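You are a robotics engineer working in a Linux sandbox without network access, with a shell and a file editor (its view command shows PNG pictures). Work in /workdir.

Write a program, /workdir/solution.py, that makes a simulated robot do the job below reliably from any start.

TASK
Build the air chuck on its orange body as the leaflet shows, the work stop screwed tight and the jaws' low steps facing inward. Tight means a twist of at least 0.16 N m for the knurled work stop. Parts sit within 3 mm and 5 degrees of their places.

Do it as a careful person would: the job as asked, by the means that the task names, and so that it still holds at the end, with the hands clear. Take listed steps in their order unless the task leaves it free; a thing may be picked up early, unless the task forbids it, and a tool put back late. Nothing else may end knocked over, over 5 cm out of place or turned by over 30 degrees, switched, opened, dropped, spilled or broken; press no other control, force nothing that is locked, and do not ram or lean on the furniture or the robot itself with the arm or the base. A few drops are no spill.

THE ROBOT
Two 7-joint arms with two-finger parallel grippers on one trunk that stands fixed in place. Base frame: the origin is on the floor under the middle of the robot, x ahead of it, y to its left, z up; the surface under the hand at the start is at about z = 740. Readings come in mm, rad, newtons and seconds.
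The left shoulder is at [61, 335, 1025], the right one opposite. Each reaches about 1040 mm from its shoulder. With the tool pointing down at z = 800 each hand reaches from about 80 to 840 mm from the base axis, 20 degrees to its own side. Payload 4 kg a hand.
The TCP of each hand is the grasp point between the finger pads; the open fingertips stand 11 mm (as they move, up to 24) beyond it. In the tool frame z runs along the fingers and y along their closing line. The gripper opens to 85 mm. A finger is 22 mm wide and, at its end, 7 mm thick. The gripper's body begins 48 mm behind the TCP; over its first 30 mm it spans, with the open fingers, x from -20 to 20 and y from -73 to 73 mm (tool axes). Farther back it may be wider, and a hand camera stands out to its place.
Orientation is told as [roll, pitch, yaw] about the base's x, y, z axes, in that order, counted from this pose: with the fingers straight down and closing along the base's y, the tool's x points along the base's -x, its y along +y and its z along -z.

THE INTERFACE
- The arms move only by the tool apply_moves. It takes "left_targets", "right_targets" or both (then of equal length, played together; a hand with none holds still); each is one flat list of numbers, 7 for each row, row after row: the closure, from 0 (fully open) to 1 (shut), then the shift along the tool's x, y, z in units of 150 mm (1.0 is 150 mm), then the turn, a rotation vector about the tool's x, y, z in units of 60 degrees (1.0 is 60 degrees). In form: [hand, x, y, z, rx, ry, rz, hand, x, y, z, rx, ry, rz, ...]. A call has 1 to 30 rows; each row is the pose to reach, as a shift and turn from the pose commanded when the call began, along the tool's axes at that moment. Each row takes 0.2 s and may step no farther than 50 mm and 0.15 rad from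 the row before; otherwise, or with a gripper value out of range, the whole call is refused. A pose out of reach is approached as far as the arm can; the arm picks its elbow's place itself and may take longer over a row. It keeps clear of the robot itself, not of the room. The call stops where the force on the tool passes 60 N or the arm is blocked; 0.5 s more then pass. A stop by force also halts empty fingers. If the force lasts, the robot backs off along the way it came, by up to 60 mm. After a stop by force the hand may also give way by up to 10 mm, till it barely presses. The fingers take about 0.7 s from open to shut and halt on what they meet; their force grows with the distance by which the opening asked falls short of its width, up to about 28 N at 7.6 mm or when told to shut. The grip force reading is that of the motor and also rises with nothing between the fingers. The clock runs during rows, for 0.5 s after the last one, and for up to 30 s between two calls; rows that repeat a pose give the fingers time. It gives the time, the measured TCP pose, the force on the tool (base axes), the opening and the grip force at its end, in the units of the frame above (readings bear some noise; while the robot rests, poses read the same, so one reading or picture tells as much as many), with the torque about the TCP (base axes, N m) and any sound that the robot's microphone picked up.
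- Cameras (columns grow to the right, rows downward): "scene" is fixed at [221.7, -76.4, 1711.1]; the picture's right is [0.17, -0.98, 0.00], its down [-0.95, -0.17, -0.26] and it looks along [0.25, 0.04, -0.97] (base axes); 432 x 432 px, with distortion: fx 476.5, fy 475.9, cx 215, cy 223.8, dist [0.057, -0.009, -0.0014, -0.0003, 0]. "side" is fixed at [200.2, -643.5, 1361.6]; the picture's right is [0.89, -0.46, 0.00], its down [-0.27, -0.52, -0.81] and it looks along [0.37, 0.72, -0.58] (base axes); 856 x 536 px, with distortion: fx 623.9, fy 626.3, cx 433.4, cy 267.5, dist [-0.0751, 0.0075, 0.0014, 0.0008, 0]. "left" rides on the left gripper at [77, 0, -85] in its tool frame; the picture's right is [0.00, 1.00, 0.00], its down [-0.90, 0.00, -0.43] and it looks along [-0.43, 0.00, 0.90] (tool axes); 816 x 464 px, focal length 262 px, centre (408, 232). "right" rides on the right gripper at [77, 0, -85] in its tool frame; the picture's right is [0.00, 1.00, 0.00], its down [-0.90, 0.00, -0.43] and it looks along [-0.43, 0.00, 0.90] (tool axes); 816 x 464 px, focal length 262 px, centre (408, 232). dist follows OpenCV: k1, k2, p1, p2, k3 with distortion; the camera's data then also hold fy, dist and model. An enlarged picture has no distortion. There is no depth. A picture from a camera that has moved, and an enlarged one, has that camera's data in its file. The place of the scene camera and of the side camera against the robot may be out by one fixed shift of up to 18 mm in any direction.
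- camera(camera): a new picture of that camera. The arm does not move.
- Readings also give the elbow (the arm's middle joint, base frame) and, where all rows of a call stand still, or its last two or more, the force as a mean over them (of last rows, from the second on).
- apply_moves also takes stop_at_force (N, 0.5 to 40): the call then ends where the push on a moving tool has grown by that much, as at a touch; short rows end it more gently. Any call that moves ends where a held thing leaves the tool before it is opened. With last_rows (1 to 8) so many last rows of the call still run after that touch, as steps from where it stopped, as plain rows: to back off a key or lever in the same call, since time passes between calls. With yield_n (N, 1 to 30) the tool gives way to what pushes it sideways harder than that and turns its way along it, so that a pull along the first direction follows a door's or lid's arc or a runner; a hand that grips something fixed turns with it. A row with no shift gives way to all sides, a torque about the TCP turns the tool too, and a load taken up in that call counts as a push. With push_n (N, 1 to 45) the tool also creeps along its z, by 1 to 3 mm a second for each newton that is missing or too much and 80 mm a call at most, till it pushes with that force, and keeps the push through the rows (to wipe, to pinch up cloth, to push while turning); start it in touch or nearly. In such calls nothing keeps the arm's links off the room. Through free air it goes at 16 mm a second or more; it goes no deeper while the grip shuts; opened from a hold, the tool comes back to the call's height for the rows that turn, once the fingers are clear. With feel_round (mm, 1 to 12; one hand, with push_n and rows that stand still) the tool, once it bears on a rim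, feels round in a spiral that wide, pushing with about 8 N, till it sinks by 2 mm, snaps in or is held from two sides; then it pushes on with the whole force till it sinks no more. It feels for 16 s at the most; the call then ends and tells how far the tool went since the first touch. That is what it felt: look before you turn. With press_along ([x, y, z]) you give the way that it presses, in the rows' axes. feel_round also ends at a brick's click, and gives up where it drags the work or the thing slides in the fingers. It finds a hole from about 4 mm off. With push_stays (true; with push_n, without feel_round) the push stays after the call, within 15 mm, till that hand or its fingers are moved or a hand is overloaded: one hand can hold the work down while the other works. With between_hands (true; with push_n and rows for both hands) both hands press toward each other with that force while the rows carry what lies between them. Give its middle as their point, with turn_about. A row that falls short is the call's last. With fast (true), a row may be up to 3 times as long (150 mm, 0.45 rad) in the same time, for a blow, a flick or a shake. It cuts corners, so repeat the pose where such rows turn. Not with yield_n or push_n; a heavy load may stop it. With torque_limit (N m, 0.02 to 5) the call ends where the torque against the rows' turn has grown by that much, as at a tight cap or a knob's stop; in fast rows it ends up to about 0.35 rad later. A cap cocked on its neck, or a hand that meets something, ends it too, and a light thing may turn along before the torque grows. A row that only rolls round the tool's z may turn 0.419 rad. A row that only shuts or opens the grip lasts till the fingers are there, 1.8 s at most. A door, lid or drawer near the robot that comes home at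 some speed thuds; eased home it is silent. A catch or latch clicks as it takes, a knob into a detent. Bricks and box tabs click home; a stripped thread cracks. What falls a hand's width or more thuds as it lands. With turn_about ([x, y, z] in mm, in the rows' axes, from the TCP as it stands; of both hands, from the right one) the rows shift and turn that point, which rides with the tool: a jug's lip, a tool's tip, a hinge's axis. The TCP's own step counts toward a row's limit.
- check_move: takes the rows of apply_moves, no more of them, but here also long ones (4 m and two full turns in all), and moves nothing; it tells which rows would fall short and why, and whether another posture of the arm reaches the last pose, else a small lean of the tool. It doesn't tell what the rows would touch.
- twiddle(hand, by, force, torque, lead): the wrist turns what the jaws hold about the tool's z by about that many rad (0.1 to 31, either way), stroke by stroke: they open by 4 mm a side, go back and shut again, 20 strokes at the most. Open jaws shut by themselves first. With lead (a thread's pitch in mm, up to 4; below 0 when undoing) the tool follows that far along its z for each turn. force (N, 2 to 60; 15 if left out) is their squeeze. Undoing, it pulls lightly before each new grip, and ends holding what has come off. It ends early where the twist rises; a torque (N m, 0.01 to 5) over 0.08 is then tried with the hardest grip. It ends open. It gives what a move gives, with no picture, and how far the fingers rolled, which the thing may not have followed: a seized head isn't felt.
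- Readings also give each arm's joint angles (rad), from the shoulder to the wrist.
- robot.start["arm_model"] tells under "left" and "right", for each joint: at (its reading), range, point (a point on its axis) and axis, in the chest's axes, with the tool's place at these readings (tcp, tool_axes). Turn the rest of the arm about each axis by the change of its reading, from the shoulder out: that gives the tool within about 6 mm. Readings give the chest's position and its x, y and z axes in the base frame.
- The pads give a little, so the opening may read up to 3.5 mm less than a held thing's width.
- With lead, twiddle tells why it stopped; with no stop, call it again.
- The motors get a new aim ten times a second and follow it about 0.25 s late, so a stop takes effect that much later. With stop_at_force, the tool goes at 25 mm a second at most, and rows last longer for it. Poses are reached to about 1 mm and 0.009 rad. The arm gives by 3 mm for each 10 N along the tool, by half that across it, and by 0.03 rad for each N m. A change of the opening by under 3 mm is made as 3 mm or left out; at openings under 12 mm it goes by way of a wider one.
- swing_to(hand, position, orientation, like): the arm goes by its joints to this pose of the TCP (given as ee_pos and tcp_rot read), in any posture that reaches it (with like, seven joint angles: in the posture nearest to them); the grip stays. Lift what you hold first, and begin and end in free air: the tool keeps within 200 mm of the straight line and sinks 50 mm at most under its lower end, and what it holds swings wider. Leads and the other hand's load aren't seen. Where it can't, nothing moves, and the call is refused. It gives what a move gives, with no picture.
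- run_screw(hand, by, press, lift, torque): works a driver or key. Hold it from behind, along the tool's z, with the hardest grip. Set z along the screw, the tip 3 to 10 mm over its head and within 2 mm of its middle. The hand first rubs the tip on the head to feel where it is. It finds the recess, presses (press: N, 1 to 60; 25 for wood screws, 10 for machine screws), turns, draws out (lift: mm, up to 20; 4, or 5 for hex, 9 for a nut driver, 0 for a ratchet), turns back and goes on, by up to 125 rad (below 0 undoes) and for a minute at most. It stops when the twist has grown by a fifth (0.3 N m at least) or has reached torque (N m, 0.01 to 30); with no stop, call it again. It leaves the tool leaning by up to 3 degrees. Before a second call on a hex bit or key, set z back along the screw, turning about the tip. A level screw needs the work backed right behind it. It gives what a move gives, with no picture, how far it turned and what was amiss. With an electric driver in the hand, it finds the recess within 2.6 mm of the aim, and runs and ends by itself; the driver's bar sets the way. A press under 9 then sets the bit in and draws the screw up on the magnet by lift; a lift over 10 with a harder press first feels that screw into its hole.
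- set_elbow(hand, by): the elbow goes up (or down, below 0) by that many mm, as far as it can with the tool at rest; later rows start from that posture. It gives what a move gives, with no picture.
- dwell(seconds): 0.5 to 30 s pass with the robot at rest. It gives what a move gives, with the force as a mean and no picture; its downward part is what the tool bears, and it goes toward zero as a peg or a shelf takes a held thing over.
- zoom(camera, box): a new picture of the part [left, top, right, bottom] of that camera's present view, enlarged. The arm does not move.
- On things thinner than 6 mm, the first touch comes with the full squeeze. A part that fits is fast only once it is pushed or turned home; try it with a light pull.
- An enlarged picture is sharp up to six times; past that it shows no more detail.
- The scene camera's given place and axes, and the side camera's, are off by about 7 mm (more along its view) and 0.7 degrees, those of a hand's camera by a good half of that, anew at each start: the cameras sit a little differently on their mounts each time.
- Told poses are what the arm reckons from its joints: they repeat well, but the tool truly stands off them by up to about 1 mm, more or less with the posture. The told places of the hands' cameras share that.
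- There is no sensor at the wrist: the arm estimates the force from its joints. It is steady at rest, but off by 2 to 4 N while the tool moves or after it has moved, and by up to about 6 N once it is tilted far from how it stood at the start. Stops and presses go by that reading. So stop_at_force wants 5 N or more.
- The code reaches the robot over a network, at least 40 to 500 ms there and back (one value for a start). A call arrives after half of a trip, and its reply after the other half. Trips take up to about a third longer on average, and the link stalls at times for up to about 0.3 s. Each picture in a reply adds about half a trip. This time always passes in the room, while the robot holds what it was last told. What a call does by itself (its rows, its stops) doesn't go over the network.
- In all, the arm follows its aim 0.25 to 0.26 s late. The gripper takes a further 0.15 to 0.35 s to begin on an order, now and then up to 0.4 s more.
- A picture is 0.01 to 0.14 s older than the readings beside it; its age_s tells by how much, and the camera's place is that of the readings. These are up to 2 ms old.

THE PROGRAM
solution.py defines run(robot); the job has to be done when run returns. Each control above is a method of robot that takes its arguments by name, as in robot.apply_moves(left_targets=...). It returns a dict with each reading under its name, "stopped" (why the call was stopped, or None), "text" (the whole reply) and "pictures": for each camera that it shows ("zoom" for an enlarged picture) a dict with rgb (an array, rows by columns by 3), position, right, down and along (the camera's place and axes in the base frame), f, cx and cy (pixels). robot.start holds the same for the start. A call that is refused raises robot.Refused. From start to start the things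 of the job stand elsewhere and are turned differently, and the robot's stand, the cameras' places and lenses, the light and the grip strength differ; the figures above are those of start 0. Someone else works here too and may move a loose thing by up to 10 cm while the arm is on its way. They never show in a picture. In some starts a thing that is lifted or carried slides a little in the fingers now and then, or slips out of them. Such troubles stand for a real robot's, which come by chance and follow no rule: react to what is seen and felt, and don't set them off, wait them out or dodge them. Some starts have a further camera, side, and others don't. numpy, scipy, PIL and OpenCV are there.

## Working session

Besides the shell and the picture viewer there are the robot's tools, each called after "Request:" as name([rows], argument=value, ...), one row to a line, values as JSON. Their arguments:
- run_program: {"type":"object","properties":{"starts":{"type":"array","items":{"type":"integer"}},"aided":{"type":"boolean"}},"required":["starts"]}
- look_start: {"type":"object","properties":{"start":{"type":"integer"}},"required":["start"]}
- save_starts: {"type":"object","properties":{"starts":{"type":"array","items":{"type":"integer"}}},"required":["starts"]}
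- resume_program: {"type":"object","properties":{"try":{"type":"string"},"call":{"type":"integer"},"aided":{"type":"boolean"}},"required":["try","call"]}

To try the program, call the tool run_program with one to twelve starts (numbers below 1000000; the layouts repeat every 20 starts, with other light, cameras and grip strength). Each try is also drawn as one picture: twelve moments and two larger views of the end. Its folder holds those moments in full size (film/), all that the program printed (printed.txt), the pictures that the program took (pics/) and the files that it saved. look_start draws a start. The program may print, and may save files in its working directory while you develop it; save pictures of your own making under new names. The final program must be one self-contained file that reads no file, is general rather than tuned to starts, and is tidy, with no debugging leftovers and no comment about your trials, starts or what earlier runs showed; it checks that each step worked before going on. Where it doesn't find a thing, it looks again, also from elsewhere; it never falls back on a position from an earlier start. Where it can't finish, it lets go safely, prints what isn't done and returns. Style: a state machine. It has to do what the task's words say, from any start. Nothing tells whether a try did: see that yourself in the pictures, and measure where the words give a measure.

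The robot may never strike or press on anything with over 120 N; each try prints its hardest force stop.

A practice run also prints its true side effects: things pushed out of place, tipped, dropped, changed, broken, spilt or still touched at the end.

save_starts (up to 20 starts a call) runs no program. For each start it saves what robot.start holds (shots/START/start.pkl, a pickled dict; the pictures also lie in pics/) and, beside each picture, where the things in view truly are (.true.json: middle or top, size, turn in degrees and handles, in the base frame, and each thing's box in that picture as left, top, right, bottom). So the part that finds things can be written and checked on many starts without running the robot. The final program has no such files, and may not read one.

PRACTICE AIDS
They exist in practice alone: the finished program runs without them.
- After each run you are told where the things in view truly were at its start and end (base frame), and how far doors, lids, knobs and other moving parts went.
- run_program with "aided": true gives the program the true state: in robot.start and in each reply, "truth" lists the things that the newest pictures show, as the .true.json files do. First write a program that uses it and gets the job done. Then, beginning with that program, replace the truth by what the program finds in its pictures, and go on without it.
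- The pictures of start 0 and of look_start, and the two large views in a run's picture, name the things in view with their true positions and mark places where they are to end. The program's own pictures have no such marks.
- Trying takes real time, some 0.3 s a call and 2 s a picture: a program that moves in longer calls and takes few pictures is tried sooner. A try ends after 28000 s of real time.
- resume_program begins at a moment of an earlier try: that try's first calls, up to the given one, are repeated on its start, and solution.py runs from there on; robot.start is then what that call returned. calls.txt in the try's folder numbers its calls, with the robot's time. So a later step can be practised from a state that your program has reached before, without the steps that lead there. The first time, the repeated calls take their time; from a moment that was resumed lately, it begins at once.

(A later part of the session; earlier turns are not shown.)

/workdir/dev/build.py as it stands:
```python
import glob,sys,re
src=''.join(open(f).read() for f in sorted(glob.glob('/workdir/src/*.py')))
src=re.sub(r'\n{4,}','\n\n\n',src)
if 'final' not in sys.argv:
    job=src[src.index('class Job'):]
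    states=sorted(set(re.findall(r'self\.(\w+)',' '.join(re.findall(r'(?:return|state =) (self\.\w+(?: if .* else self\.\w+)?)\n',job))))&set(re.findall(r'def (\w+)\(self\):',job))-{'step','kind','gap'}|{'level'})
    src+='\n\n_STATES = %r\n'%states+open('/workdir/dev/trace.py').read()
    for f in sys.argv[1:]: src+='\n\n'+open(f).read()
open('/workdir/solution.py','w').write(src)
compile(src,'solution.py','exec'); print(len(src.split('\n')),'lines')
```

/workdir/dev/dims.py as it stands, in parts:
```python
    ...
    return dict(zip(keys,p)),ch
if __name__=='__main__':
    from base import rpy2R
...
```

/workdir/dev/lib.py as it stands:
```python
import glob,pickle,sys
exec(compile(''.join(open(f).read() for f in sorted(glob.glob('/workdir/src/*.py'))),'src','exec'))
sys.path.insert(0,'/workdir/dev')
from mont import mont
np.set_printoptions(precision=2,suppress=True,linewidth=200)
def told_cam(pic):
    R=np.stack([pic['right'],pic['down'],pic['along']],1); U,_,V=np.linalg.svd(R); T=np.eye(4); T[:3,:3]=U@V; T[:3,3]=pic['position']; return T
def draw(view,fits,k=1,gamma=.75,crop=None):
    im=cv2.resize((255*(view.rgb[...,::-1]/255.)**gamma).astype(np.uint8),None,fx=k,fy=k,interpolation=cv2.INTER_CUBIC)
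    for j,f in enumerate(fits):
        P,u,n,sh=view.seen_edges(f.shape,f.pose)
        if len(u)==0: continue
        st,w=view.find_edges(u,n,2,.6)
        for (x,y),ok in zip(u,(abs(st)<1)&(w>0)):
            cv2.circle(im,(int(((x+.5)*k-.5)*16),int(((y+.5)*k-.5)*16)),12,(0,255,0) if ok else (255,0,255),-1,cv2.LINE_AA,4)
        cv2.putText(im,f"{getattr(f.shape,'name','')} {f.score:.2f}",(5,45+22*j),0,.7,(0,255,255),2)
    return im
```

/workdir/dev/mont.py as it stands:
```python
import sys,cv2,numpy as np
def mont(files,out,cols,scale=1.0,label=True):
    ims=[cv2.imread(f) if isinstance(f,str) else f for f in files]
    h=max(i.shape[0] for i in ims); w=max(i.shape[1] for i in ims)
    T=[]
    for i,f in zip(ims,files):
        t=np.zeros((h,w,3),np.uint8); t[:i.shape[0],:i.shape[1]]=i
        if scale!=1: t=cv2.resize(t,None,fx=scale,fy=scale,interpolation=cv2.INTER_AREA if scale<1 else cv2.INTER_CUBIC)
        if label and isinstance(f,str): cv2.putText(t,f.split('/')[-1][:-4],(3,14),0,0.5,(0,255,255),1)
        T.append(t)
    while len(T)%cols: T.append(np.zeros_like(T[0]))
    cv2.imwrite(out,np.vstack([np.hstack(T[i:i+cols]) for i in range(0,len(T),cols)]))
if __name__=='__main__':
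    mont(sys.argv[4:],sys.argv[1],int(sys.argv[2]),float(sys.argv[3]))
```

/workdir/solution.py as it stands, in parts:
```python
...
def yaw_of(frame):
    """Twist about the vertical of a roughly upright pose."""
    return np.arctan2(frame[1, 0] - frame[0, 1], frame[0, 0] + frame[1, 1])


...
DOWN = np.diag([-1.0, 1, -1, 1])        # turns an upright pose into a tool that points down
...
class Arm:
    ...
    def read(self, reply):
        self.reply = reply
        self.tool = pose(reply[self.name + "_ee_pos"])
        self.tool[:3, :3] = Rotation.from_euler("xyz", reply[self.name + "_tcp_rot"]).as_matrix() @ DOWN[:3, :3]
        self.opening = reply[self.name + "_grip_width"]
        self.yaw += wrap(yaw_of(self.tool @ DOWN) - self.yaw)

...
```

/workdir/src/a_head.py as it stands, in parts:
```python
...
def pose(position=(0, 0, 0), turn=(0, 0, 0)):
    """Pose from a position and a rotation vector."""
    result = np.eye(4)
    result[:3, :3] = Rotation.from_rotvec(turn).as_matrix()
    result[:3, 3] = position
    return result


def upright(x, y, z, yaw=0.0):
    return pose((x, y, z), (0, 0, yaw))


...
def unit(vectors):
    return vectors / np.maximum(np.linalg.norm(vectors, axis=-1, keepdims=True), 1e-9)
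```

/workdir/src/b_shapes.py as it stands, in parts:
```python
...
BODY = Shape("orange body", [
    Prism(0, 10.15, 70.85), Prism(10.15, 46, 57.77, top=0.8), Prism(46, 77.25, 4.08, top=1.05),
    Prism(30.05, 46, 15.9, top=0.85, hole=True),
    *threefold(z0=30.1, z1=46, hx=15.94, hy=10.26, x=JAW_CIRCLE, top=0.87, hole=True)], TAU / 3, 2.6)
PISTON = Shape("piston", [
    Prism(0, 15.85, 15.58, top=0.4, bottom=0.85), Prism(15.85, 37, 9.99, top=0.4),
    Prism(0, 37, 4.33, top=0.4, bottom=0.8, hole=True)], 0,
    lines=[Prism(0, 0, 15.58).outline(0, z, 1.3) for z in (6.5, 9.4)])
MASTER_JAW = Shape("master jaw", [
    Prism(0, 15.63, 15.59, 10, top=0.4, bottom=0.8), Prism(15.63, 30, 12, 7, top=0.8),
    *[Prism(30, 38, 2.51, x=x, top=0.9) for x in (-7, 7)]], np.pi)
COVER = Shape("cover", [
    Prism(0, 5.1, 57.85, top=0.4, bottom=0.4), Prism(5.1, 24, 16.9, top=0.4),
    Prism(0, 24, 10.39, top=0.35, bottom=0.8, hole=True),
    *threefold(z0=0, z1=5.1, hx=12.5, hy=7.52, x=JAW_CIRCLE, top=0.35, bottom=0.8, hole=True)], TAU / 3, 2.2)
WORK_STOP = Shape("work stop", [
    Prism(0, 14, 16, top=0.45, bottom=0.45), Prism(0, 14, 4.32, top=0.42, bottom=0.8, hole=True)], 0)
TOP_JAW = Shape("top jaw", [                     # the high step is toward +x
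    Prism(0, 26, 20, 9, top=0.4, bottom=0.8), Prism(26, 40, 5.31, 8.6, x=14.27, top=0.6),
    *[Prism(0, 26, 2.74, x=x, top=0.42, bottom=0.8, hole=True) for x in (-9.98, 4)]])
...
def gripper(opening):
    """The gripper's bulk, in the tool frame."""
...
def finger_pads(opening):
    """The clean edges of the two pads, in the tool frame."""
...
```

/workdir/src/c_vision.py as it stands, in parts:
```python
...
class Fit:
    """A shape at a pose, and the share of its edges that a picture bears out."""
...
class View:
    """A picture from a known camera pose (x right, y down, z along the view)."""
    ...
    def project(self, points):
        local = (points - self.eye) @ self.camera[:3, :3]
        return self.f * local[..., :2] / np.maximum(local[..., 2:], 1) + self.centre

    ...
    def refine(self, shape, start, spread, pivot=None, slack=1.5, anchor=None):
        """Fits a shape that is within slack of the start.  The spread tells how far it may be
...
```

```bash
cd /workdir && for n in 2 7; do grep -A8 "== screw" runs/007_start$n/printed.txt | cut -c1-330; done; for n in 1 2 3 7; do echo START $n; grep -E "^== (pick|aim|survey|level)|gap|#.* d \[" runs/007_start$n/printed.txt | cut -c1-150 | awk '/^== pick/{printf "\n%s %s %s %s %s |", $3,$4,$5,$6,$7} /gap/{printf " GAP %s |",$0} /#/{sub(/^ *#[0-9]+ /,""); split($0,a," d "); split(a[1],b," ev"); printf " %s %s |", b[1], a[2]}' | tr -s ' '; echo; done
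```

```text
== screw ('left', 'work stop', 0) cpu 27
   l t333.9 [585.4 -20.5 840.4] yaw-0.687 lean [ 9.28 -7.61] w 46.8 0.2 F [-0.1, -1.4, -1.2] Mz 0.1 q7 2.88  ['fingers rolled: 13.788', 'strokes: 5']
   l t394.8 [584.9 -19.9 837.4] yaw-0.515 lean [-1.59 -4.84] w 46.8 0.1 F [0.7, -1.1, -0.8] Mz 0.12 q7 2.73  ['fingers rolled: 12.392', 'strokes: 5']
      gap 0.31 miss [-0.11  0.05]
== release ('left', 'work stop', 0) cpu 27
   l t395.8 [584.9 -20.  837.4] yaw-0.515 lean [-1.59 -4.84] w 38.1 0.1 F [0.6, -1.1, -0.8] Mz 0.13 q7 2.73  
   l t398.5 [585.6 -20.1 858.4] yaw0.525 lean [0.23 3.6 ] w 38.1 0.1 F [-0.3, -2.5, -1.4] Mz 0.05 q7 1.80  
== check ('left', 'work stop', 0) cpu 27
      #54 work stop 0.77 ev210 [585.52 -20.04 811.99] yaw 0.1 tilt 0.2 d [ 0.08 -0.04  1.59] [0.17 0.12 0.  ]
== screw ('left', 'work stop', 0) cpu 20
   l t311.9 [534.4  29.6 841.9] yaw-0.699 lean [-2.82 -0.24] w 47.2 0.0 F [-0.5, 0.1, 0.1] Mz 0.17 q7 2.77  ['fingers rolled: 13.265', 'strokes: 5']
   l t373.3 [534.4  29.8 841.5] yaw-0.704 lean [-18.44  -0.08] w 47.2 0.0 F [1.9, 0.5, 0.6] Mz 0.13 q7 2.77  ['fingers rolled: 12.566', 'strokes: 5']
   l t426.9 [534.3  29.2 841. ] yaw1.977 lean [-11.81  -2.9 ] w 47.2 0.2 F [1.4, 0.6, 0.5] Mz 0.15 q7 0.47 the twist at the wrist rose to the torque asked for ['fingers rolled: 7.418', 'strokes: 5', 'stopped: the twist at the wrist rose to the torque asked for']
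      gap 4.92 miss [ 0.93 -0.7 ]
== release ('left', 'work stop', 0) cpu 20
   l t428.5 [534.3  29.2 840.9] yaw1.977 lean [-11.81  -2.9 ] w 38.0 0.0 F [1.4, 0.6, 0.5] Mz 0.16 q7 0.47  
   l t432.8 [535.1  28.9 857.8] yaw0.003 lean [12.    0.04] w 38.0 0.1 F [1.8, 0.6, 0.3] Mz 0.08 q7 2.16  
== check ('left', 'work stop', 0) cpu 20
START 1

('left', 'piston', 0) cpu 13 | piston 0.88 [ 0.01 -0.28 -0.3 ] [ 0.06 -0.02 0. ] | orange body 0.86 [-0.18 0.08 -0.29] [ 0.01 -0.04 -0. ] | GAP gap -0.10 miss [0.31 0.06] | piston 0.84 [0.22 0.28 0.3 ] [-0.22 0.2 0. ] |
('left', 'master jaw', 1) cpu | master jaw 0.76 [-0.31 0.3 0.3 ] [-0.12 0.08 0. ] | orange body 0.86 [-0.04 -0.2 -0.47] [-0.01 0.06 -0.01] | GAP gap 0.07 miss [-0.04 0.07] | master jaw 0.83 [-0.17 0.18 0.45] [-0.15 -0.03 0.15] |
('left', 'master jaw', 2) cpu | master jaw 0.74 [-0.09 0.43 0.03] [-0.1 -0.05 -0.27] | orange body 0.89 [ 0.45 0.09 -0.35] [-0.01 -0.03 0.04] | GAP gap -0.08 miss [-0.33 -0.26] | master jaw 0.79 [-0.88 -0.31 0.6 ] [-0.05 0.58 -0.23] |
('right', 'master jaw', 0) cpu | master jaw 0.87 [0.05 0.07 0.04] [ 0.21 -0.14 0.69] | orange body 0.88 [ 0.33 0.06 -0.49] [ 0.01 0.01 -0.01] | GAP gap 0.00 miss [-0.11 0.15] | master jaw 0.97 [-0.05 -0.16 0.19] [ 0.19 0.01 -0.09] |
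('right', 'cover', 0) cpu 17 | cover 0.78 [-0.26 0.11 -0.01] [ 0.12 -0.03 0. ] | orange body 0.80 [ 0.13 -0.08 -0.39] [ 0. -0.1 -0. ] | GAP gap 0.32 miss [-0.19 0.33] | cover 0.91 [-0.29 -0.32 0.54] [ 0.01 -0.13 0.12] |
('right', 'work stop', 0) cpu | work stop 0.77 [ 0.49 -0.4 -0.14] [-0.92 -0.56 0.01] | orange body 0.59 [ 0.24 -0.39 0.19] [-0.02 0.04 0. ] | GAP gap 6.56 miss [-0.33 0.16] | GAP gap 0.56 miss [-0.83 -0.24] |
START 2

('left', 'piston', 0) cpu 21 | piston 0.89 [-0. 0.1 0.04] [-0.04 0.03 0. ] | orange body 0.93 [ 0.03 -0.29 -0.18] [0.01 0.05 0.01] | GAP gap 0.15 miss [0.11 0.06] | piston 0.91 [0.3 0.02 0.11] [ 0.22 -0.01 0. ] |
('left', 'master jaw', 0) cpu | master jaw 0.85 [-0.05 -0.13 0.26] [ 0.1 -0.05 0.1 ] | orange body 0.90 [-0.19 0.11 -0.39] [ 0.01 0.05 -0. ] | GAP gap 0.29 miss [-0.02 -0.08] | master jaw 0.96 [0.04 0.18 0.25] [0.06 0.01 0.27] |
('left', 'master jaw', 1) cpu | master jaw 0.87 [ 0.12 -0.2 0.01] [0.11 0.2 0.37] | orange body 0.90 [-0.23 -0.4 -0.13] [-0.02 0.05 0.01] | GAP gap -0.28 miss [-0.29 -0.21] | master jaw 0.79 [0.72 0.78 0.48] [ 1.6 -0.95 0.17] |
('left', 'master jaw', None) cpu | master jaw 0.91 [-0.14 -0.18 0.05] [ 0.2 -0.04 0.14] | GAP gap -0.68 miss [0.06 0.07] | master jaw 0.97 [-0.29 -0.04 -0.45] [ 0.1 0.11 -0.25] |
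('left', 'master jaw', None) cpu | master jaw 0.93 [-0.18 -0.43 -0.31] [ 0.18 -0.05 0.25] | GAP gap -0.42 miss [-0.15 0.1 ] | master jaw 0.97 [ 0.12 -0.01 -0.31] [ 0.08 -0. -0.16] |
('left', 'master jaw', 2) cpu | master jaw 0.88 [-0.03 -0.37 -0.1 ] [-0.03 -0.07 0.27] | orange body 0.91 [ 0.14 -0.05 -0.11] [-0.01 0. -0.03] | GAP gap -0.30 miss [-0.17 -0.14] | master jaw 0.86 [-0.92 -0.05 0.32] [-0.01 1.05 -0.1 ] |
('left', 'cover', 0) cpu 25 | cover 0.81 [0.22 0.52 0.51] [0.19 0.08 0.02] | orange body 0.75 [-0.22 -0.17 -0.02] [-0.02 0.01 -0. ] | GAP gap 0.02 miss [ 0.54 -0.13] | cover 0.85 [ 0.63 0.17 -0.3 ] [-0.2 -0.06 0.06] |
('left', 'work stop', 0) cpu | work stop 0.74 [ 0.46 0.22 -0.74] [ 0.02 -0.25 -0. ] | orange body 0.41 [-0.08 0.04 -0.05] [-0.01 0.01 -0. ] | GAP gap 6.30 miss [0.27 0.25] | GAP gap 0.31 miss [-0.11 0.05] | work stop 0.77 [ 0.08 -0.04 1.59] [0.17 0.12 0. ] |
('right', 'top jaw', 1) cpu | top jaw 0.77 [ 0.07 0.11 -0.11] [ 0.13 0.04 -0.04] | orange body 0.34 [-0.54 0.03 -0.01] [ 0. 0.01 -0. ] | GAP gap -0.43 miss [-0.12 -0.31] | top jaw 0.89 [-0.13 0.35 -0.24] [0.23 0.14 0.21] |
('right', 'top jaw', 0) cpu | top jaw 0.81 [-0.25 0.25 0.06] [ 0.17 -0.08 0.09] | orange body 0.25 [ 0.11 -0.18 -0.09] [-0. -0. 0.] | GAP gap -0.35 miss [-0.04 0.15] | top jaw 0.93 [-0.05 -0.07 -0.32] [ 0.07 -0.05 0.19] |
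('right', 'top jaw', 2) cpu | top jaw 0.91 [-0.31 0.43 0.19] [ 0.03 -0.08 0.5 ] | orange body 0.77 [-0.01 -0.24 -0.12] [ 0.04 -0.06 0. ] | GAP gap -0.17 miss [0.21 0.3 ] | top jaw 0.95 [ 0.01 0.5 -0.18] [ 0.16 0.16 -0.1 ] |
START 3

('left', 'piston', 0) cpu 13 | piston 0.93 [-0.2 -0.39 -0.03] [-0.01 0.01 -0.03] | orange body 0.93 [ 0.15 -0.59 0.09] [-0.01 -0. 0.01] | GAP gap -0.12 miss [0.12 0.13] | piston 0.86 [ 0.25 0.09 -0.37] [ 0.04 -0.02 0. ] |
('left', 'master jaw', 0) cpu | master jaw 0.74 [ 0.04 -0.04 0.19] [-0.06 0.16 -0.38] | orange body 0.86 [-0.48 -0.19 -0.06] [0. 0.05 0.02] | GAP gap -0.18 miss [0.12 0.51] | master jaw 0.92 [ 0.04 0.13 -0.18] [ 0.24 0.18 -0.42] |
('right', 'master jaw', None) cpu | master jaw 0.88 [-0.07 -0.07 -0.04] [ 0.05 -0.02 -0.2 ] | GAP gap -0.70 miss [-0.34 -0.13] | master jaw 0.97 [ 0.71 0.2 -0.37] [-0.01 -0.12 -0.25] |
('right', 'master jaw', 2) cpu | master jaw 0.88 [ 0.1 -0.11 -0.27] [-0.1 0.02 -0.49] | orange body 0.92 [-0.15 0.37 -0.45] [ 0.02 -0.03 -0.01] | GAP gap -0.30 miss [-0.2 0.04] | master jaw 0.94 [ 0.02 0.04 -0.14] [ 0.05 0.23 -0.37] |
('right', 'master jaw', None) cpu | master jaw 0.87 [ 0.28 -0.18 -0.33] [ 0.03 0.05 -0.26] | GAP gap -0.35 miss [0.25 0.21] | master jaw 0.96 [ 0.28 0.44 -0.26] [-0.02 -0.14 -0.17] |
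('left', 'master jaw', 1) cpu | master jaw 0.75 [ 0.02 -0.36 -0.03] [0.01 0.18 0.04] | orange body 0.82 [-0.55 -0.78 0.42] [-0.04 0.09 0.03] | GAP gap -0.64 miss [-0.17 -0.29] | master jaw 0.90 [ 0.37 0.14 -0.27] [-0.24 0.15 -0.42] |
('left', 'cover', 0) cpu 18 | cover 0.74 [-0.53 0.4 0.58] [ 0.11 0.34 -0.15] | orange body 0.84 [ 0.2 -0.13 0.21] [-0.01 0.05 0. ] | GAP gap -0.23 miss [-0.05 -0.36] | cover 0.83 [ 0.26 -0.21 -0.24] [-0.03 -0.31 0.15] |
('left', 'work stop', 0) cpu | work stop 0.74 [ 0.02 0.77 -2.58] [ 0.44 -0.14 -0. ] | orange body 0.45 [-0.55 -0.75 0.25] [-0.01 0. -0. ] | GAP gap 7.13 miss [-0.01 -0.33] | GAP gap 0.23 miss [-0.33 -0.08] |
START 7

('left', 'piston', 0) cpu 14 | piston 0.94 [0.26 0.77 0.33] [ 0.21 -0.09 -0.03] | orange body 0.93 [-0.11 -0.09 -0.33] [0.03 0.03 0. ] | GAP gap -0.35 miss [ 0.34 -0.14] | piston 0.89 [-0.16 -0.06 0.24] [ 0.08 0.14 -0. ] |
('left', 'master jaw', 0) cpu | master jaw 0.85 [-0.04 -0.11 -0.06] [ 0.2 0.02 -0.09] | orange body 0.94 [ 0.05 0.07 -0.22] [-0.01 -0.02 -0.02] | GAP gap -0.14 miss [-0.19 -0.03] | master jaw 0.80 [-0.91 -0.13 1.27] [-0.31 1.22 0.11] |
('left', 'master jaw', 1) cpu | master jaw 0.83 [ 0.11 0.41 -0.37] [0.1 0.08 0.02] | orange body 0.92 [-0.28 0.28 -0.02] [0.02 0.03 0.05] | GAP gap -0.52 miss [-0.23 -0.33] | master jaw 0.96 [ 0.6 -0.17 -0.08] [-0.04 -0.03 0.05] |
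('right', 'master jaw', 2) cpu | master jaw 0.82 [-0.08 0.01 -2.92] [ 0.12 -0.09 0.29] | orange body 0.85 [-0.43 -0.15 -0.23] [-0.01 0.02 0.01] | GAP gap -0.00 miss [-0.06 0.26] | master jaw 0.93 [0.8 0.22 0.28] [-0.12 0.04 0.11] |
('left', 'cover', 0) cpu 18 | cover 0.81 [ 0.27 -0.01 0.25] [-0.06 -0.05 0.19] | orange body 0.88 [-0.1 0.05 -0.2 ] [ 0.01 -0. 0.01] | GAP gap -0.07 miss [-0.47 0.09] | cover 0.92 [ 0.58 -0.41 -0. ] [ 0.18 -0.1 -0.22] |
('left', 'work stop', 0) cpu | work stop 0.75 [ 0.27 -0.48 -0.02] [-0.67 -0.15 0.01] | orange body 0.39 [ 0.28 -0.08 0.12] [ 0.02 -0. 0. ] | GAP gap 6.81 miss [-0.11 -0.05] | GAP gap 4.92 miss [ 0.93 -0.7 ] | work stop 0.80 [-0.12 0.04 0.16] [-0.16 0.24 -0. ] |
('right', 'top jaw', 1) cpu | top jaw 0.86 [ 0.05 0.04 -0.35] [ 0.19 -0.02 0.07] | orange body 0.31 [-0.21 -0.03 -0.05] [0. 0. 0.] | GAP gap -0.51 miss [-0.03 -0.24] | top jaw 0.93 [ 0.63 -0.07 -0.14] [-0.01 -0.03 0.13] |
('right', 'top jaw', 2) cpu | top jaw 0.86 [ 0.21 0.14 -0.02] [ 0.34 -0.25 -0.04] | orange body 0.31 [ 0.25 -0.1 0.05] [-0.03 0. -0. ] | GAP gap -0.55 miss [ 0.13 -0.04] | top jaw 0.88 [ 0.09 -0.22 0.05] [ 0. 0. -0.13] |
('left', 'top jaw', None) cpu | top jaw 0.90 [-0.38 -0.1 -0.19] [0.39 0.29 0.28] | GAP gap -0.78 miss [-0.19 -0.46] | top jaw 0.94 [ 0.24 -0.08 -0.63] [ 0.12 0.15 -0.03] |
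('left', 'top jaw', None) cpu | top jaw 0.88 [-0.21 -0.22 0.18] [-0.02 -0.11 -0.11] | GAP gap -0.67 miss [ 0.11 -0.01] | top jaw 0.94 [ 0.08 -0.13 -0.47] [ 0.04 0.12 -0.12] |
('left', 'top jaw', 0) cpu | top jaw 0.84 [-0.01 0.07 0. ] [0.12 0.07 0.13] | orange body 0.21 [ 0.19 -0.09 -0.09] [-0. -0. 0.] | GAP gap -0.34 miss [ 0.46 -0.49] | top jaw 0.95 [ 0.38 -0.64 -0.19] [-0.02 -0.26 -0.06] |
```

View /workdir/runs/007_start7/film.png

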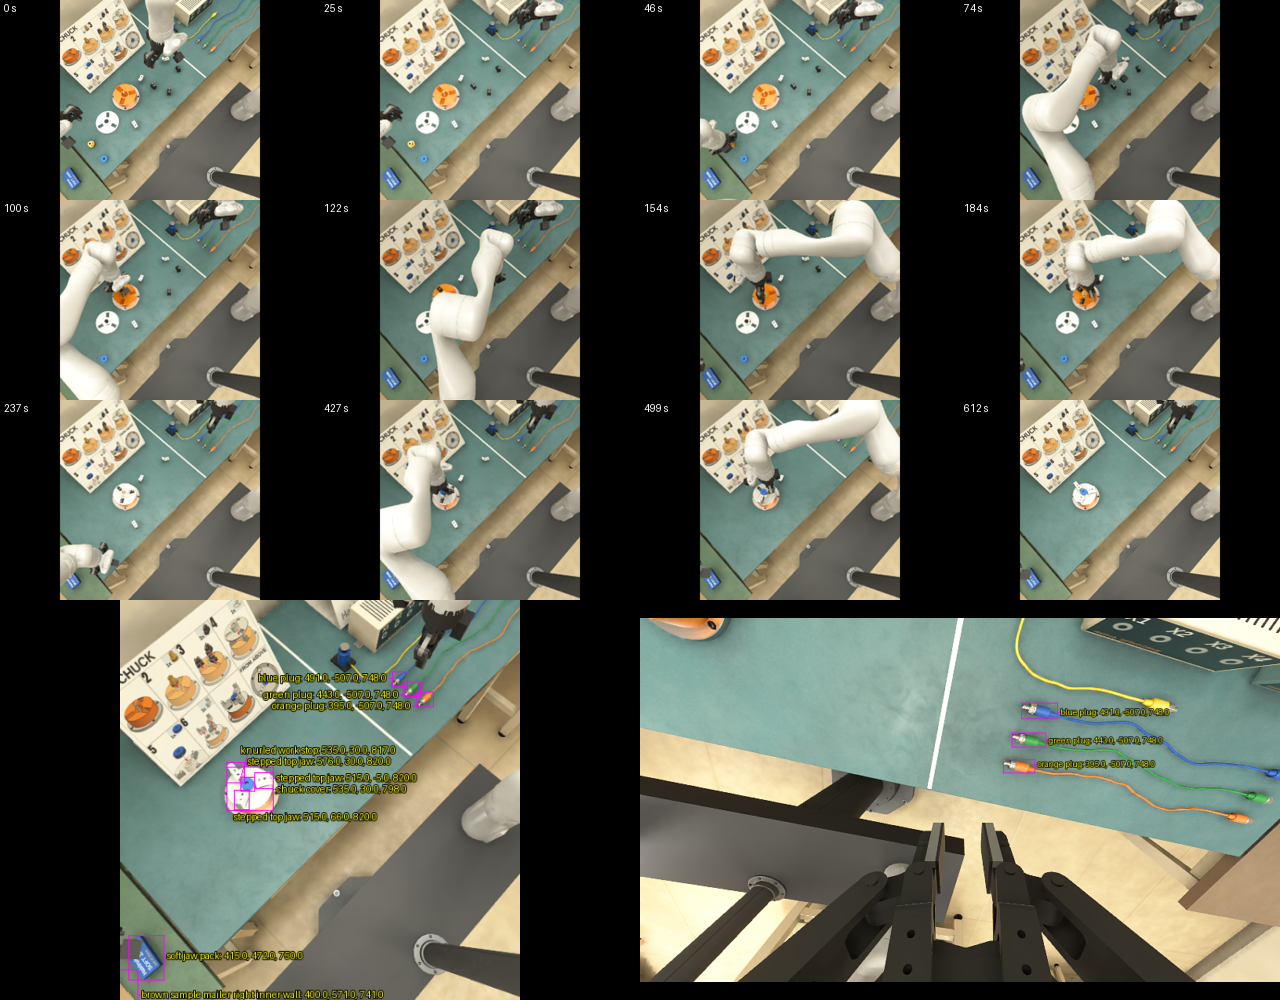

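```bash
cd /workdir && cat > dev/v.py <<'E'
"""usage: v.py RUN idx... [-a all fits] [-n no overlay] [-s scale] [-c cols]"""
from lib import *
SH={s.name:s for s in (BODY,PISTON,MASTER_JAW,COVER,WORK_STOP,TOP_JAW)}
def load(run): return pickle.load(open(glob.glob(f'/workdir/runs/{run}*/log.pkl')[0] if '/' not in run else run,'rb'))
def view_of(l):
    pic=dict(l['pic'],rgb=cv2.imdecode(l['png'],1))
    return View(pic,l['camera'],[Fit(gripper(l['opening']) if n=='gripper' else SH.get(n) or eval(n),p) for n,p in l['screens'] if n=='gripper' or n in SH])
if __name__=='__main__':
    a=sys.argv[1:]; opt=lambda k,d:(type(d)(a[a.index(k)+1]) if k in a else d)
    sc,cols=opt('-s',1.0),opt('-c',2); ims=[]; L=None
    for i,x in enumerate(a):
        if x[0]=='-' or a[i-1] in('-s','-c'): continue
        if not x.isdigit(): L=load(x); run=x; continue
        l=L[int(x)]; v=view_of(l)
        fs=[Fit(SH[n] if n in SH else finger_pads(85),p,s) for n,p,s,_ in l['fits'] if n in SH or n=='pads']
        if fs and '-a' not in a: fs=[max(fs,key=lambda f:f.score)]
        im=draw(v,[] if '-n' in a else fs); cv2.putText(im,f"{run} #{x} {l['state']} {l['arm']}",(5,20),0,.6,(255,255,0),2); ims.append(im)
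    mont(ims,'/workdir/tmp/m.png',cols,sc)
E
grep -E "^== aim|#.*(orange body|work stop).* d " runs/007_start7/printed.txt | cut -c1-70 | tail -18; python3 dev/v.py 007_start7 41 42 43 44 47 48 60 37
```

```text
== aim ('left', 'master jaw', 1) cpu 16
      #28 orange body 0.92 ev1377 [534.02  29.6  739.84] yaw 0.1 tilt 
== aim ('right', 'master jaw', 2) cpu 17
      #34 orange body 0.85 ev1132 [535.15  29.85 739.83] yaw 0.0 tilt 
== aim ('left', 'cover', 0) cpu 18
      #38 orange body 0.88 ev399 [534.21  29.37 739.66] yaw 0.1 tilt 0
== aim ('left', 'work stop', 0) cpu 20
      #41 work stop 0.75 ev192 [536.11  29.17 832.77] yaw -30.2 tilt 1
      #42 orange body 0.39 ev19 [534.58  29.24 739.98] yaw 0.1 tilt 0.
      #43 work stop 0.80 ev225 [534.19  29.45 810.01] yaw -30.2 tilt 0
== aim ('right', 'top jaw', 1) cpu 20
      #46 orange body 0.31 ev-8 [535.36  29.97 740.01] yaw 0.0 tilt 0.
== aim ('right', 'top jaw', 2) cpu 21
      #50 orange body 0.31 ev-12 [535.83  29.9  740.12] yaw 0.0 tilt 0
== aim ('left', 'top jaw', None) cpu 22
== aim ('left', 'top jaw', None) cpu 22
== aim ('left', 'top jaw', 0) cpu 23
      #60 orange body 0.21 ev-19 [534.49  29.23 739.77] yaw 0.1 tilt 0
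```

View /workdir/tmp/m.png

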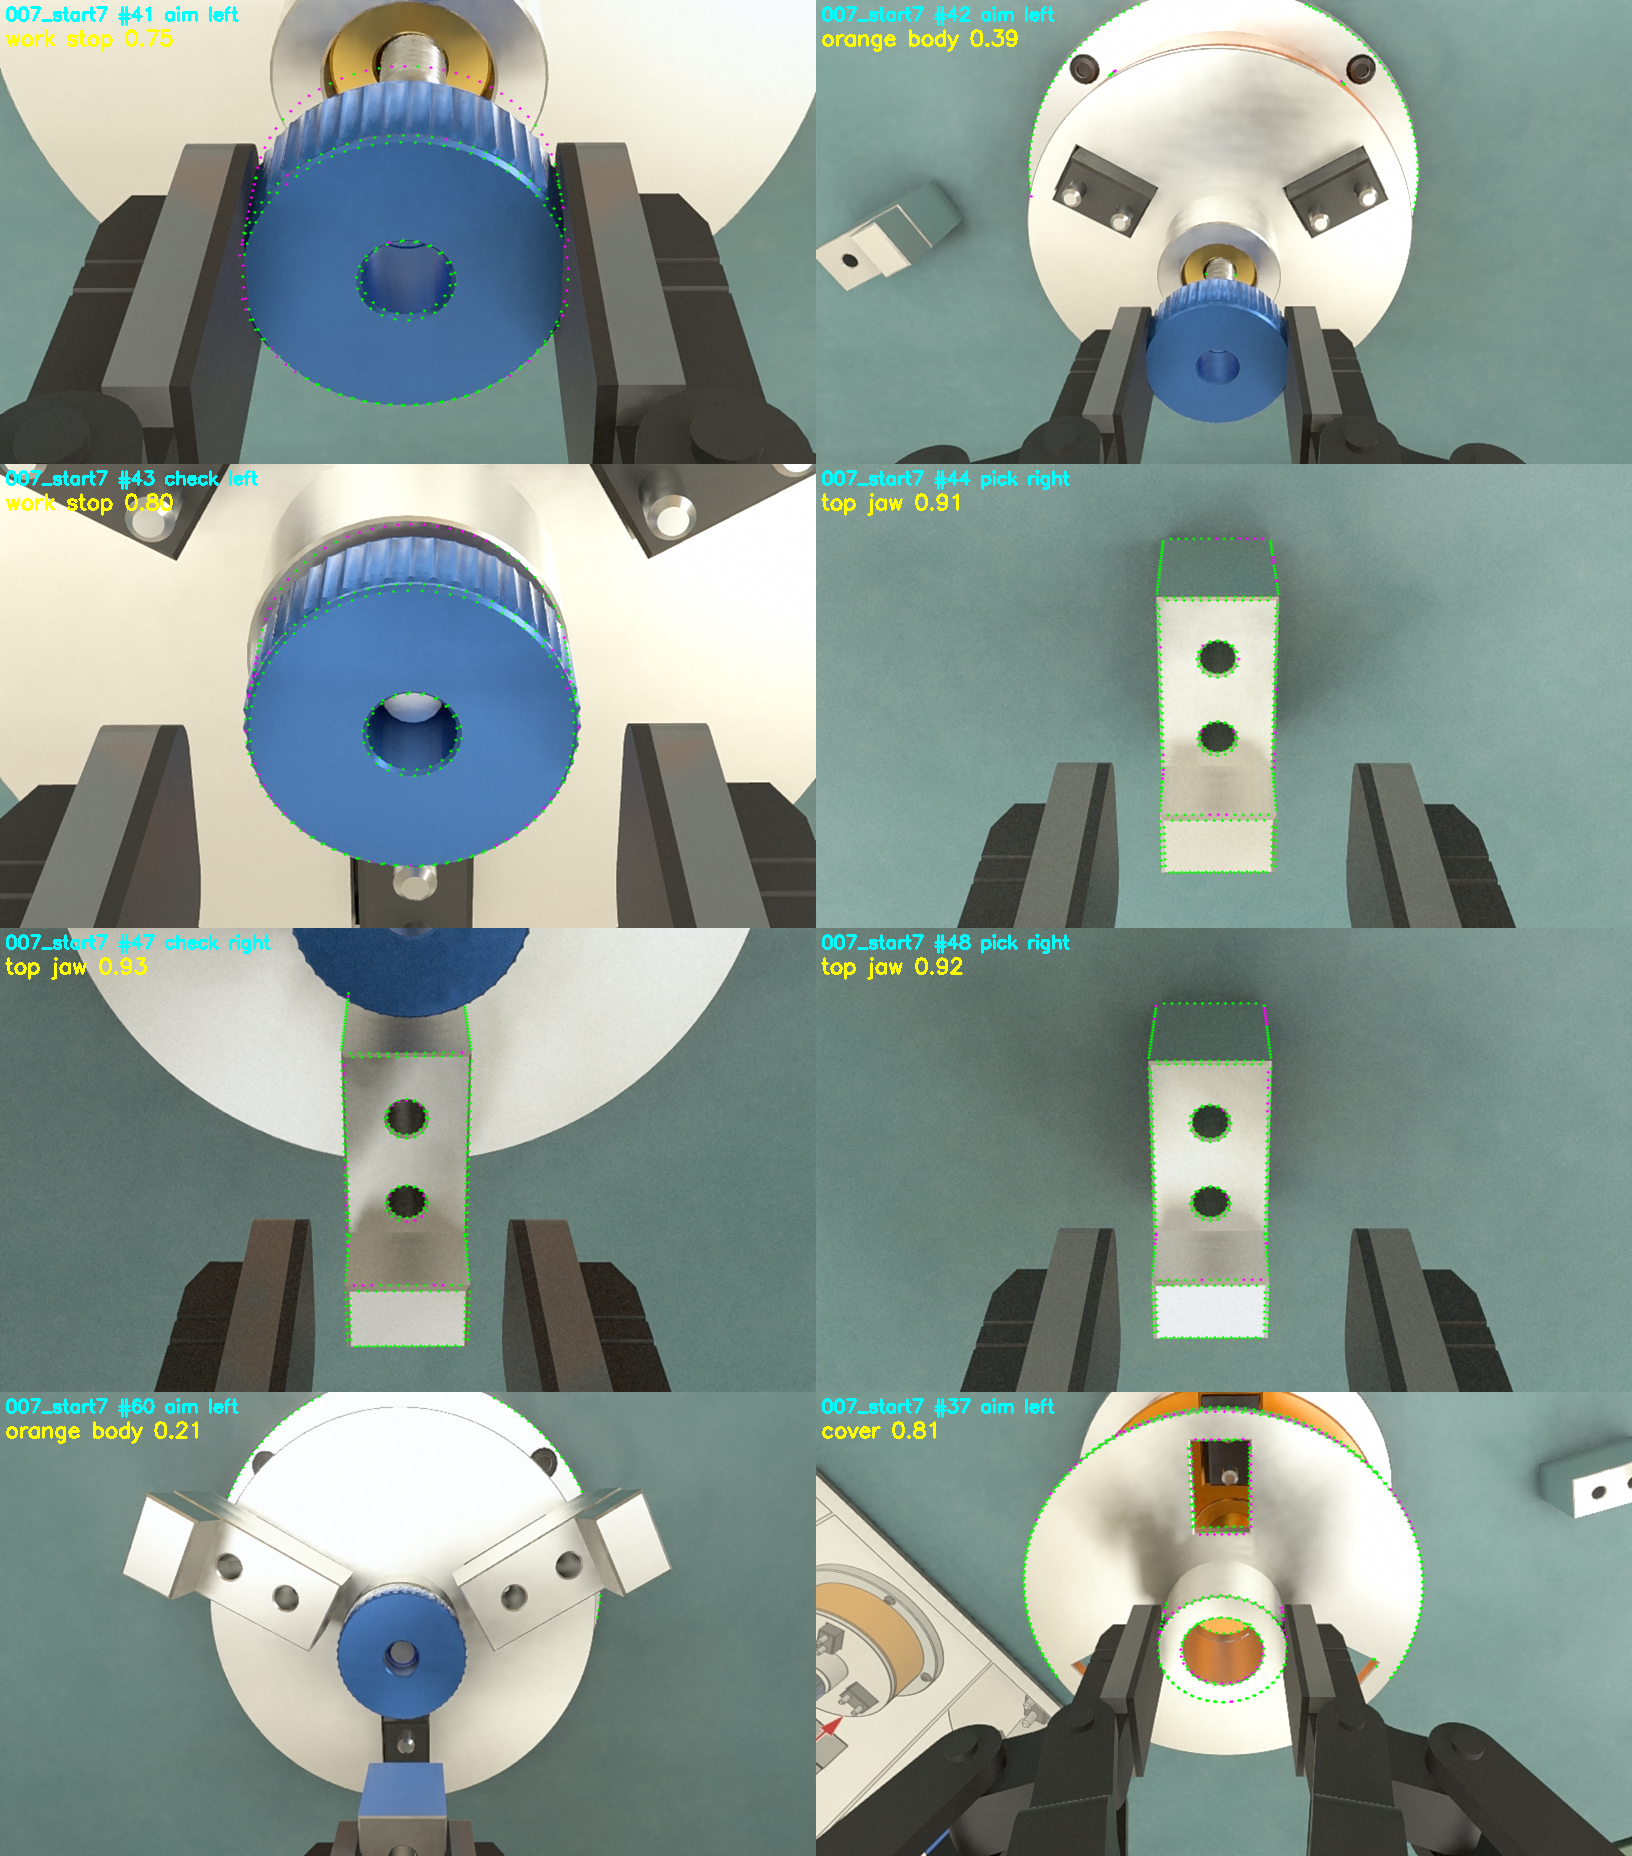

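```bash
cd /workdir && cat > dev/t8.py <<'E'
from lib import *
L=pickle.load(open('runs/005_start0/log.pkl','rb')); x,idx=pickle.load(open('tmp/ba2.pkl','rb'))
ims=[]
for l in L:
    if l['name']!='stop': continue
    d=x[idx[l['hand']]]; v=View(l['zoom'],told_cam(l['zoom'])@pose(d[3:],d[:3])); p=x[idx['pstop']]
    f=v.refine(WORK_STOP,upright(p[0],p[1],740.6),[.001,.001,.01,2,2,.1])
    print(np.round(l['rot'],2),f.pose[:3,3],f.score, np.degrees(np.arccos(unit(v.eye-f.middle)[2])))
    u=v.project(f.middle).astype(int); 
    for ff in ([],[f]):
        im=draw(v,ff,2); ims.append(im[max(0,2*u[1]-330):2*u[1]+330,2*u[0]-330:2*u[0]+330])
mont(ims[:4],'tmp/m.png',2,1)
E
python3 dev/t8.py; ls runs/002_start0/pics | head -30
```

```text
[ 0.   0.2 -0. ] [378.53 232.66 740.62] 0.8333333134651184 1.9656968352269186
[ 0.   -0.32  0.  ] [378.84 232.39 740.57] 0.8595489263534546 41.02042227313099
[ 0.  0. -0.] [378.47 232.8  740.49] 0.8453596830368042 24.737158082493508
[-0.  -0.3  0.9] [378.32 232.21 740.46] 0.863565981388092 41.40040059808858
[-0.   0.   1.6] [378.53 232.13 740.54] 0.8133092522621155 24.191865924936003
[ 0.  -0.3  2.4] [378.48 232.49 740.47] 0.888150691986084 41.283118209940426
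[0.   0.   3.14] [378.83 232.34 740.5 ] 0.829900324344635 24.368636404763972
[ 0.    0.   -2.28] [378.66 232.47 740.59] 0.8480119705200195 24.602348923177267
[ 0.01 -0.   -1.59] [378.46 232.5  740.62] 0.8406734466552734 24.881394717440127
000_left.json
000_left.png
000_right.json
000_right.png
000_scene.json
000_scene.png
000_side.json
000_side.png
002_left.json
002_left.png
004_left.json
004_left.png
005_zoom.json
005_zoom.png
```

View /workdir/tmp/m.png

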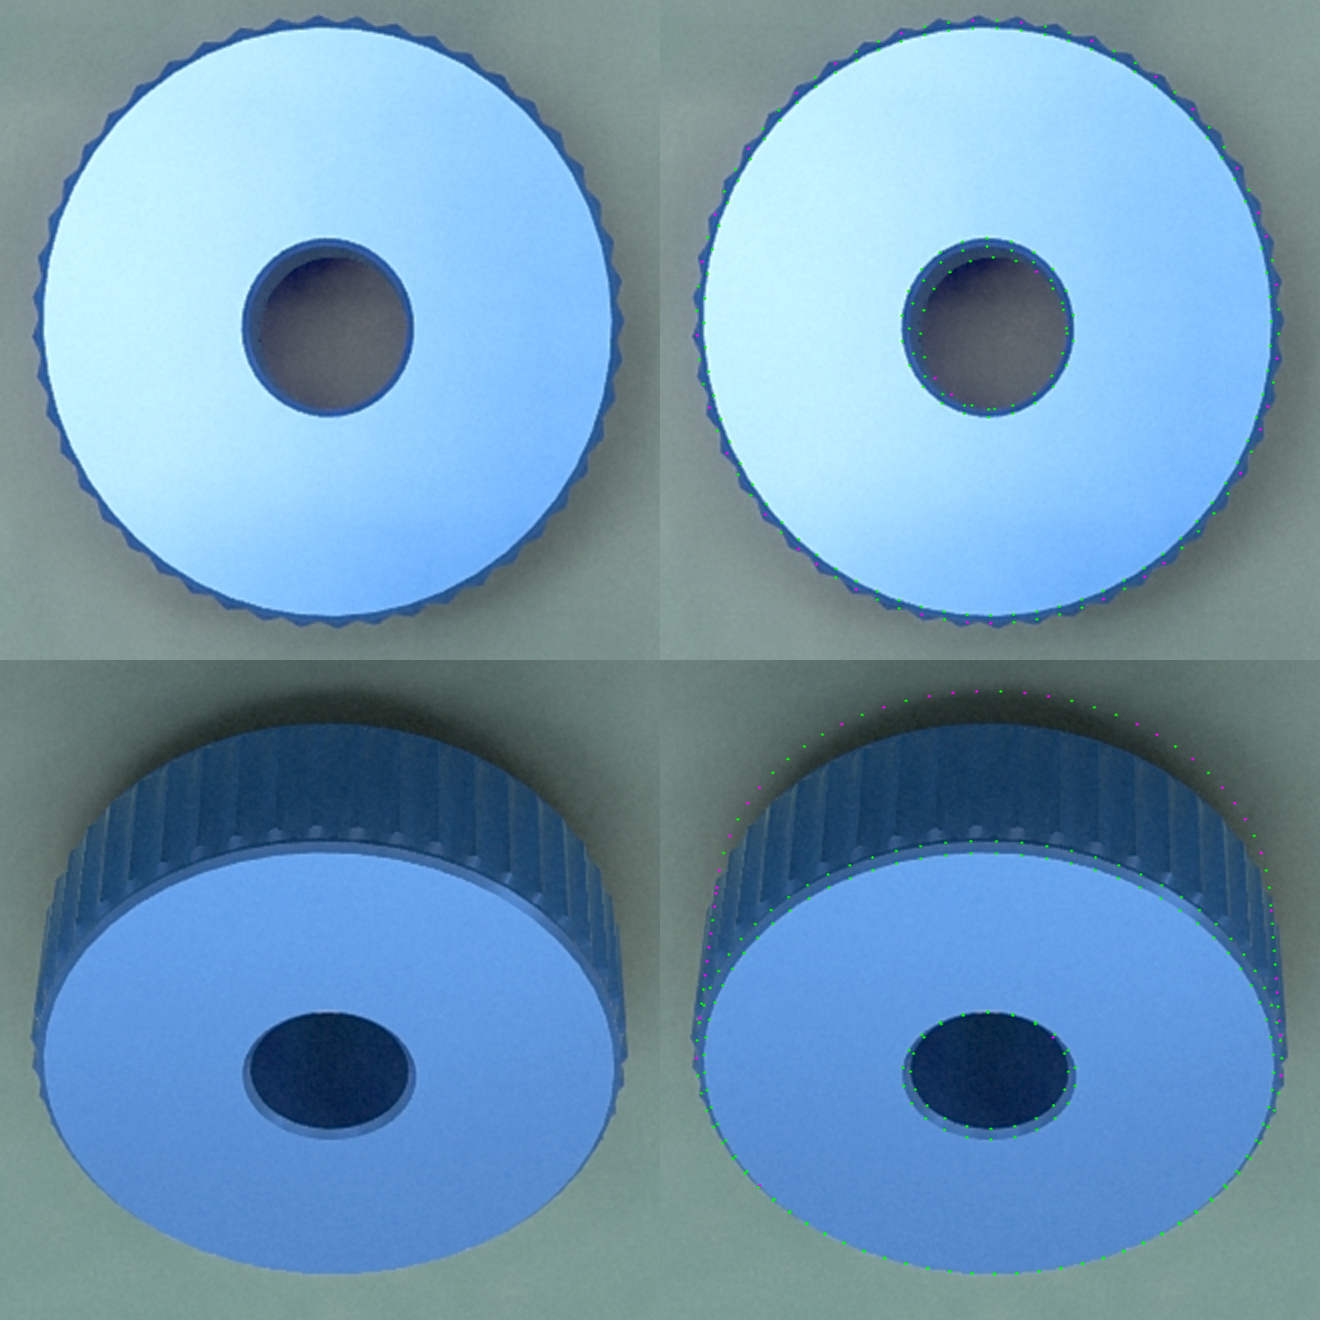

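```bash
cd /workdir && grep -n twiddle runs/007_start1/calls.txt; cp solution.py tmp/sol_v1.py; python3 dev/build.py final; cat >> solution.py <<'E'


def run(robot):
    np.set_printoptions(precision=3, suppress=True)
    class A(Arm):
        def __init__(s):
            s.robot, s.name, s.side, s.yaw, s.asked = robot, 'right', -1, 0.0, 47
            s.read(robot.start)
    a = A()
    def show(tag):
        r = a.reply
        print(tag, a.position, 'yaw %.3f' % yaw_of(a.tool @ DOWN), 'w', a.opening, r['right_grip_force'], 'F', r['right_ft_force'], 'Mz', r['right_moment'][2], 'q7', r['right_joint angles'][6],
              [l for l in r['text'].split('\n') if l and not l.startswith(('left', 'right_', 'right joints', 'chest', 'clock'))])
    def roll(by, n=1, **k):
        a.read(robot.apply_moves(right_targets=sum([[1 - a.asked / 85, 0, 0, 0, 0, 0, by * min(1, (i + 1) / n) / (np.pi / 3)] for i in range(n + 2)], []), **k))
    for torque in (0.25, 0.4):
        a.read(robot.twiddle(hand='right', by=25.0, force=20, torque=torque, lead=1.25)); show('tw %.2f' % torque)
        a.asked = 45; roll(-0.3, 2); show('back'); roll(0.05); show('free fwd')
        a.asked = 0; roll(0); show('shut')
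        for k in range(7):
            roll(0.004); show(' fwd')
        roll(-0.028); show('zero')
        for k in range(8):
            roll(-0.006); show(' rev')
        roll(-0.1, 3); show(' rev more')
        a.asked = 45; roll(0)
    for torque in (0.6, 0.9, 1.5):
        a.read(robot.twiddle(hand='right', by=25.0, force=20, torque=torque, lead=1.25)); show('tw %.2f' % torque)
    print(robot.check_move(right_targets=[0.5,0,0,-1,0,0,0, 0.5,0,0,-1,0,0,-2, 0.5,0,0,-1,0,1.5,0, 0.5,5,0,-1,0,0,0])['text'])
    r = robot.check_move(right_targets=[0.5,0,0,-1,0,0,0, 0.5,0,0,-1,0,0,-2]); print(r)
E
```

```text
126:126 272.5 s twiddle
127:127 333.1 s twiddle
1069 lines
```

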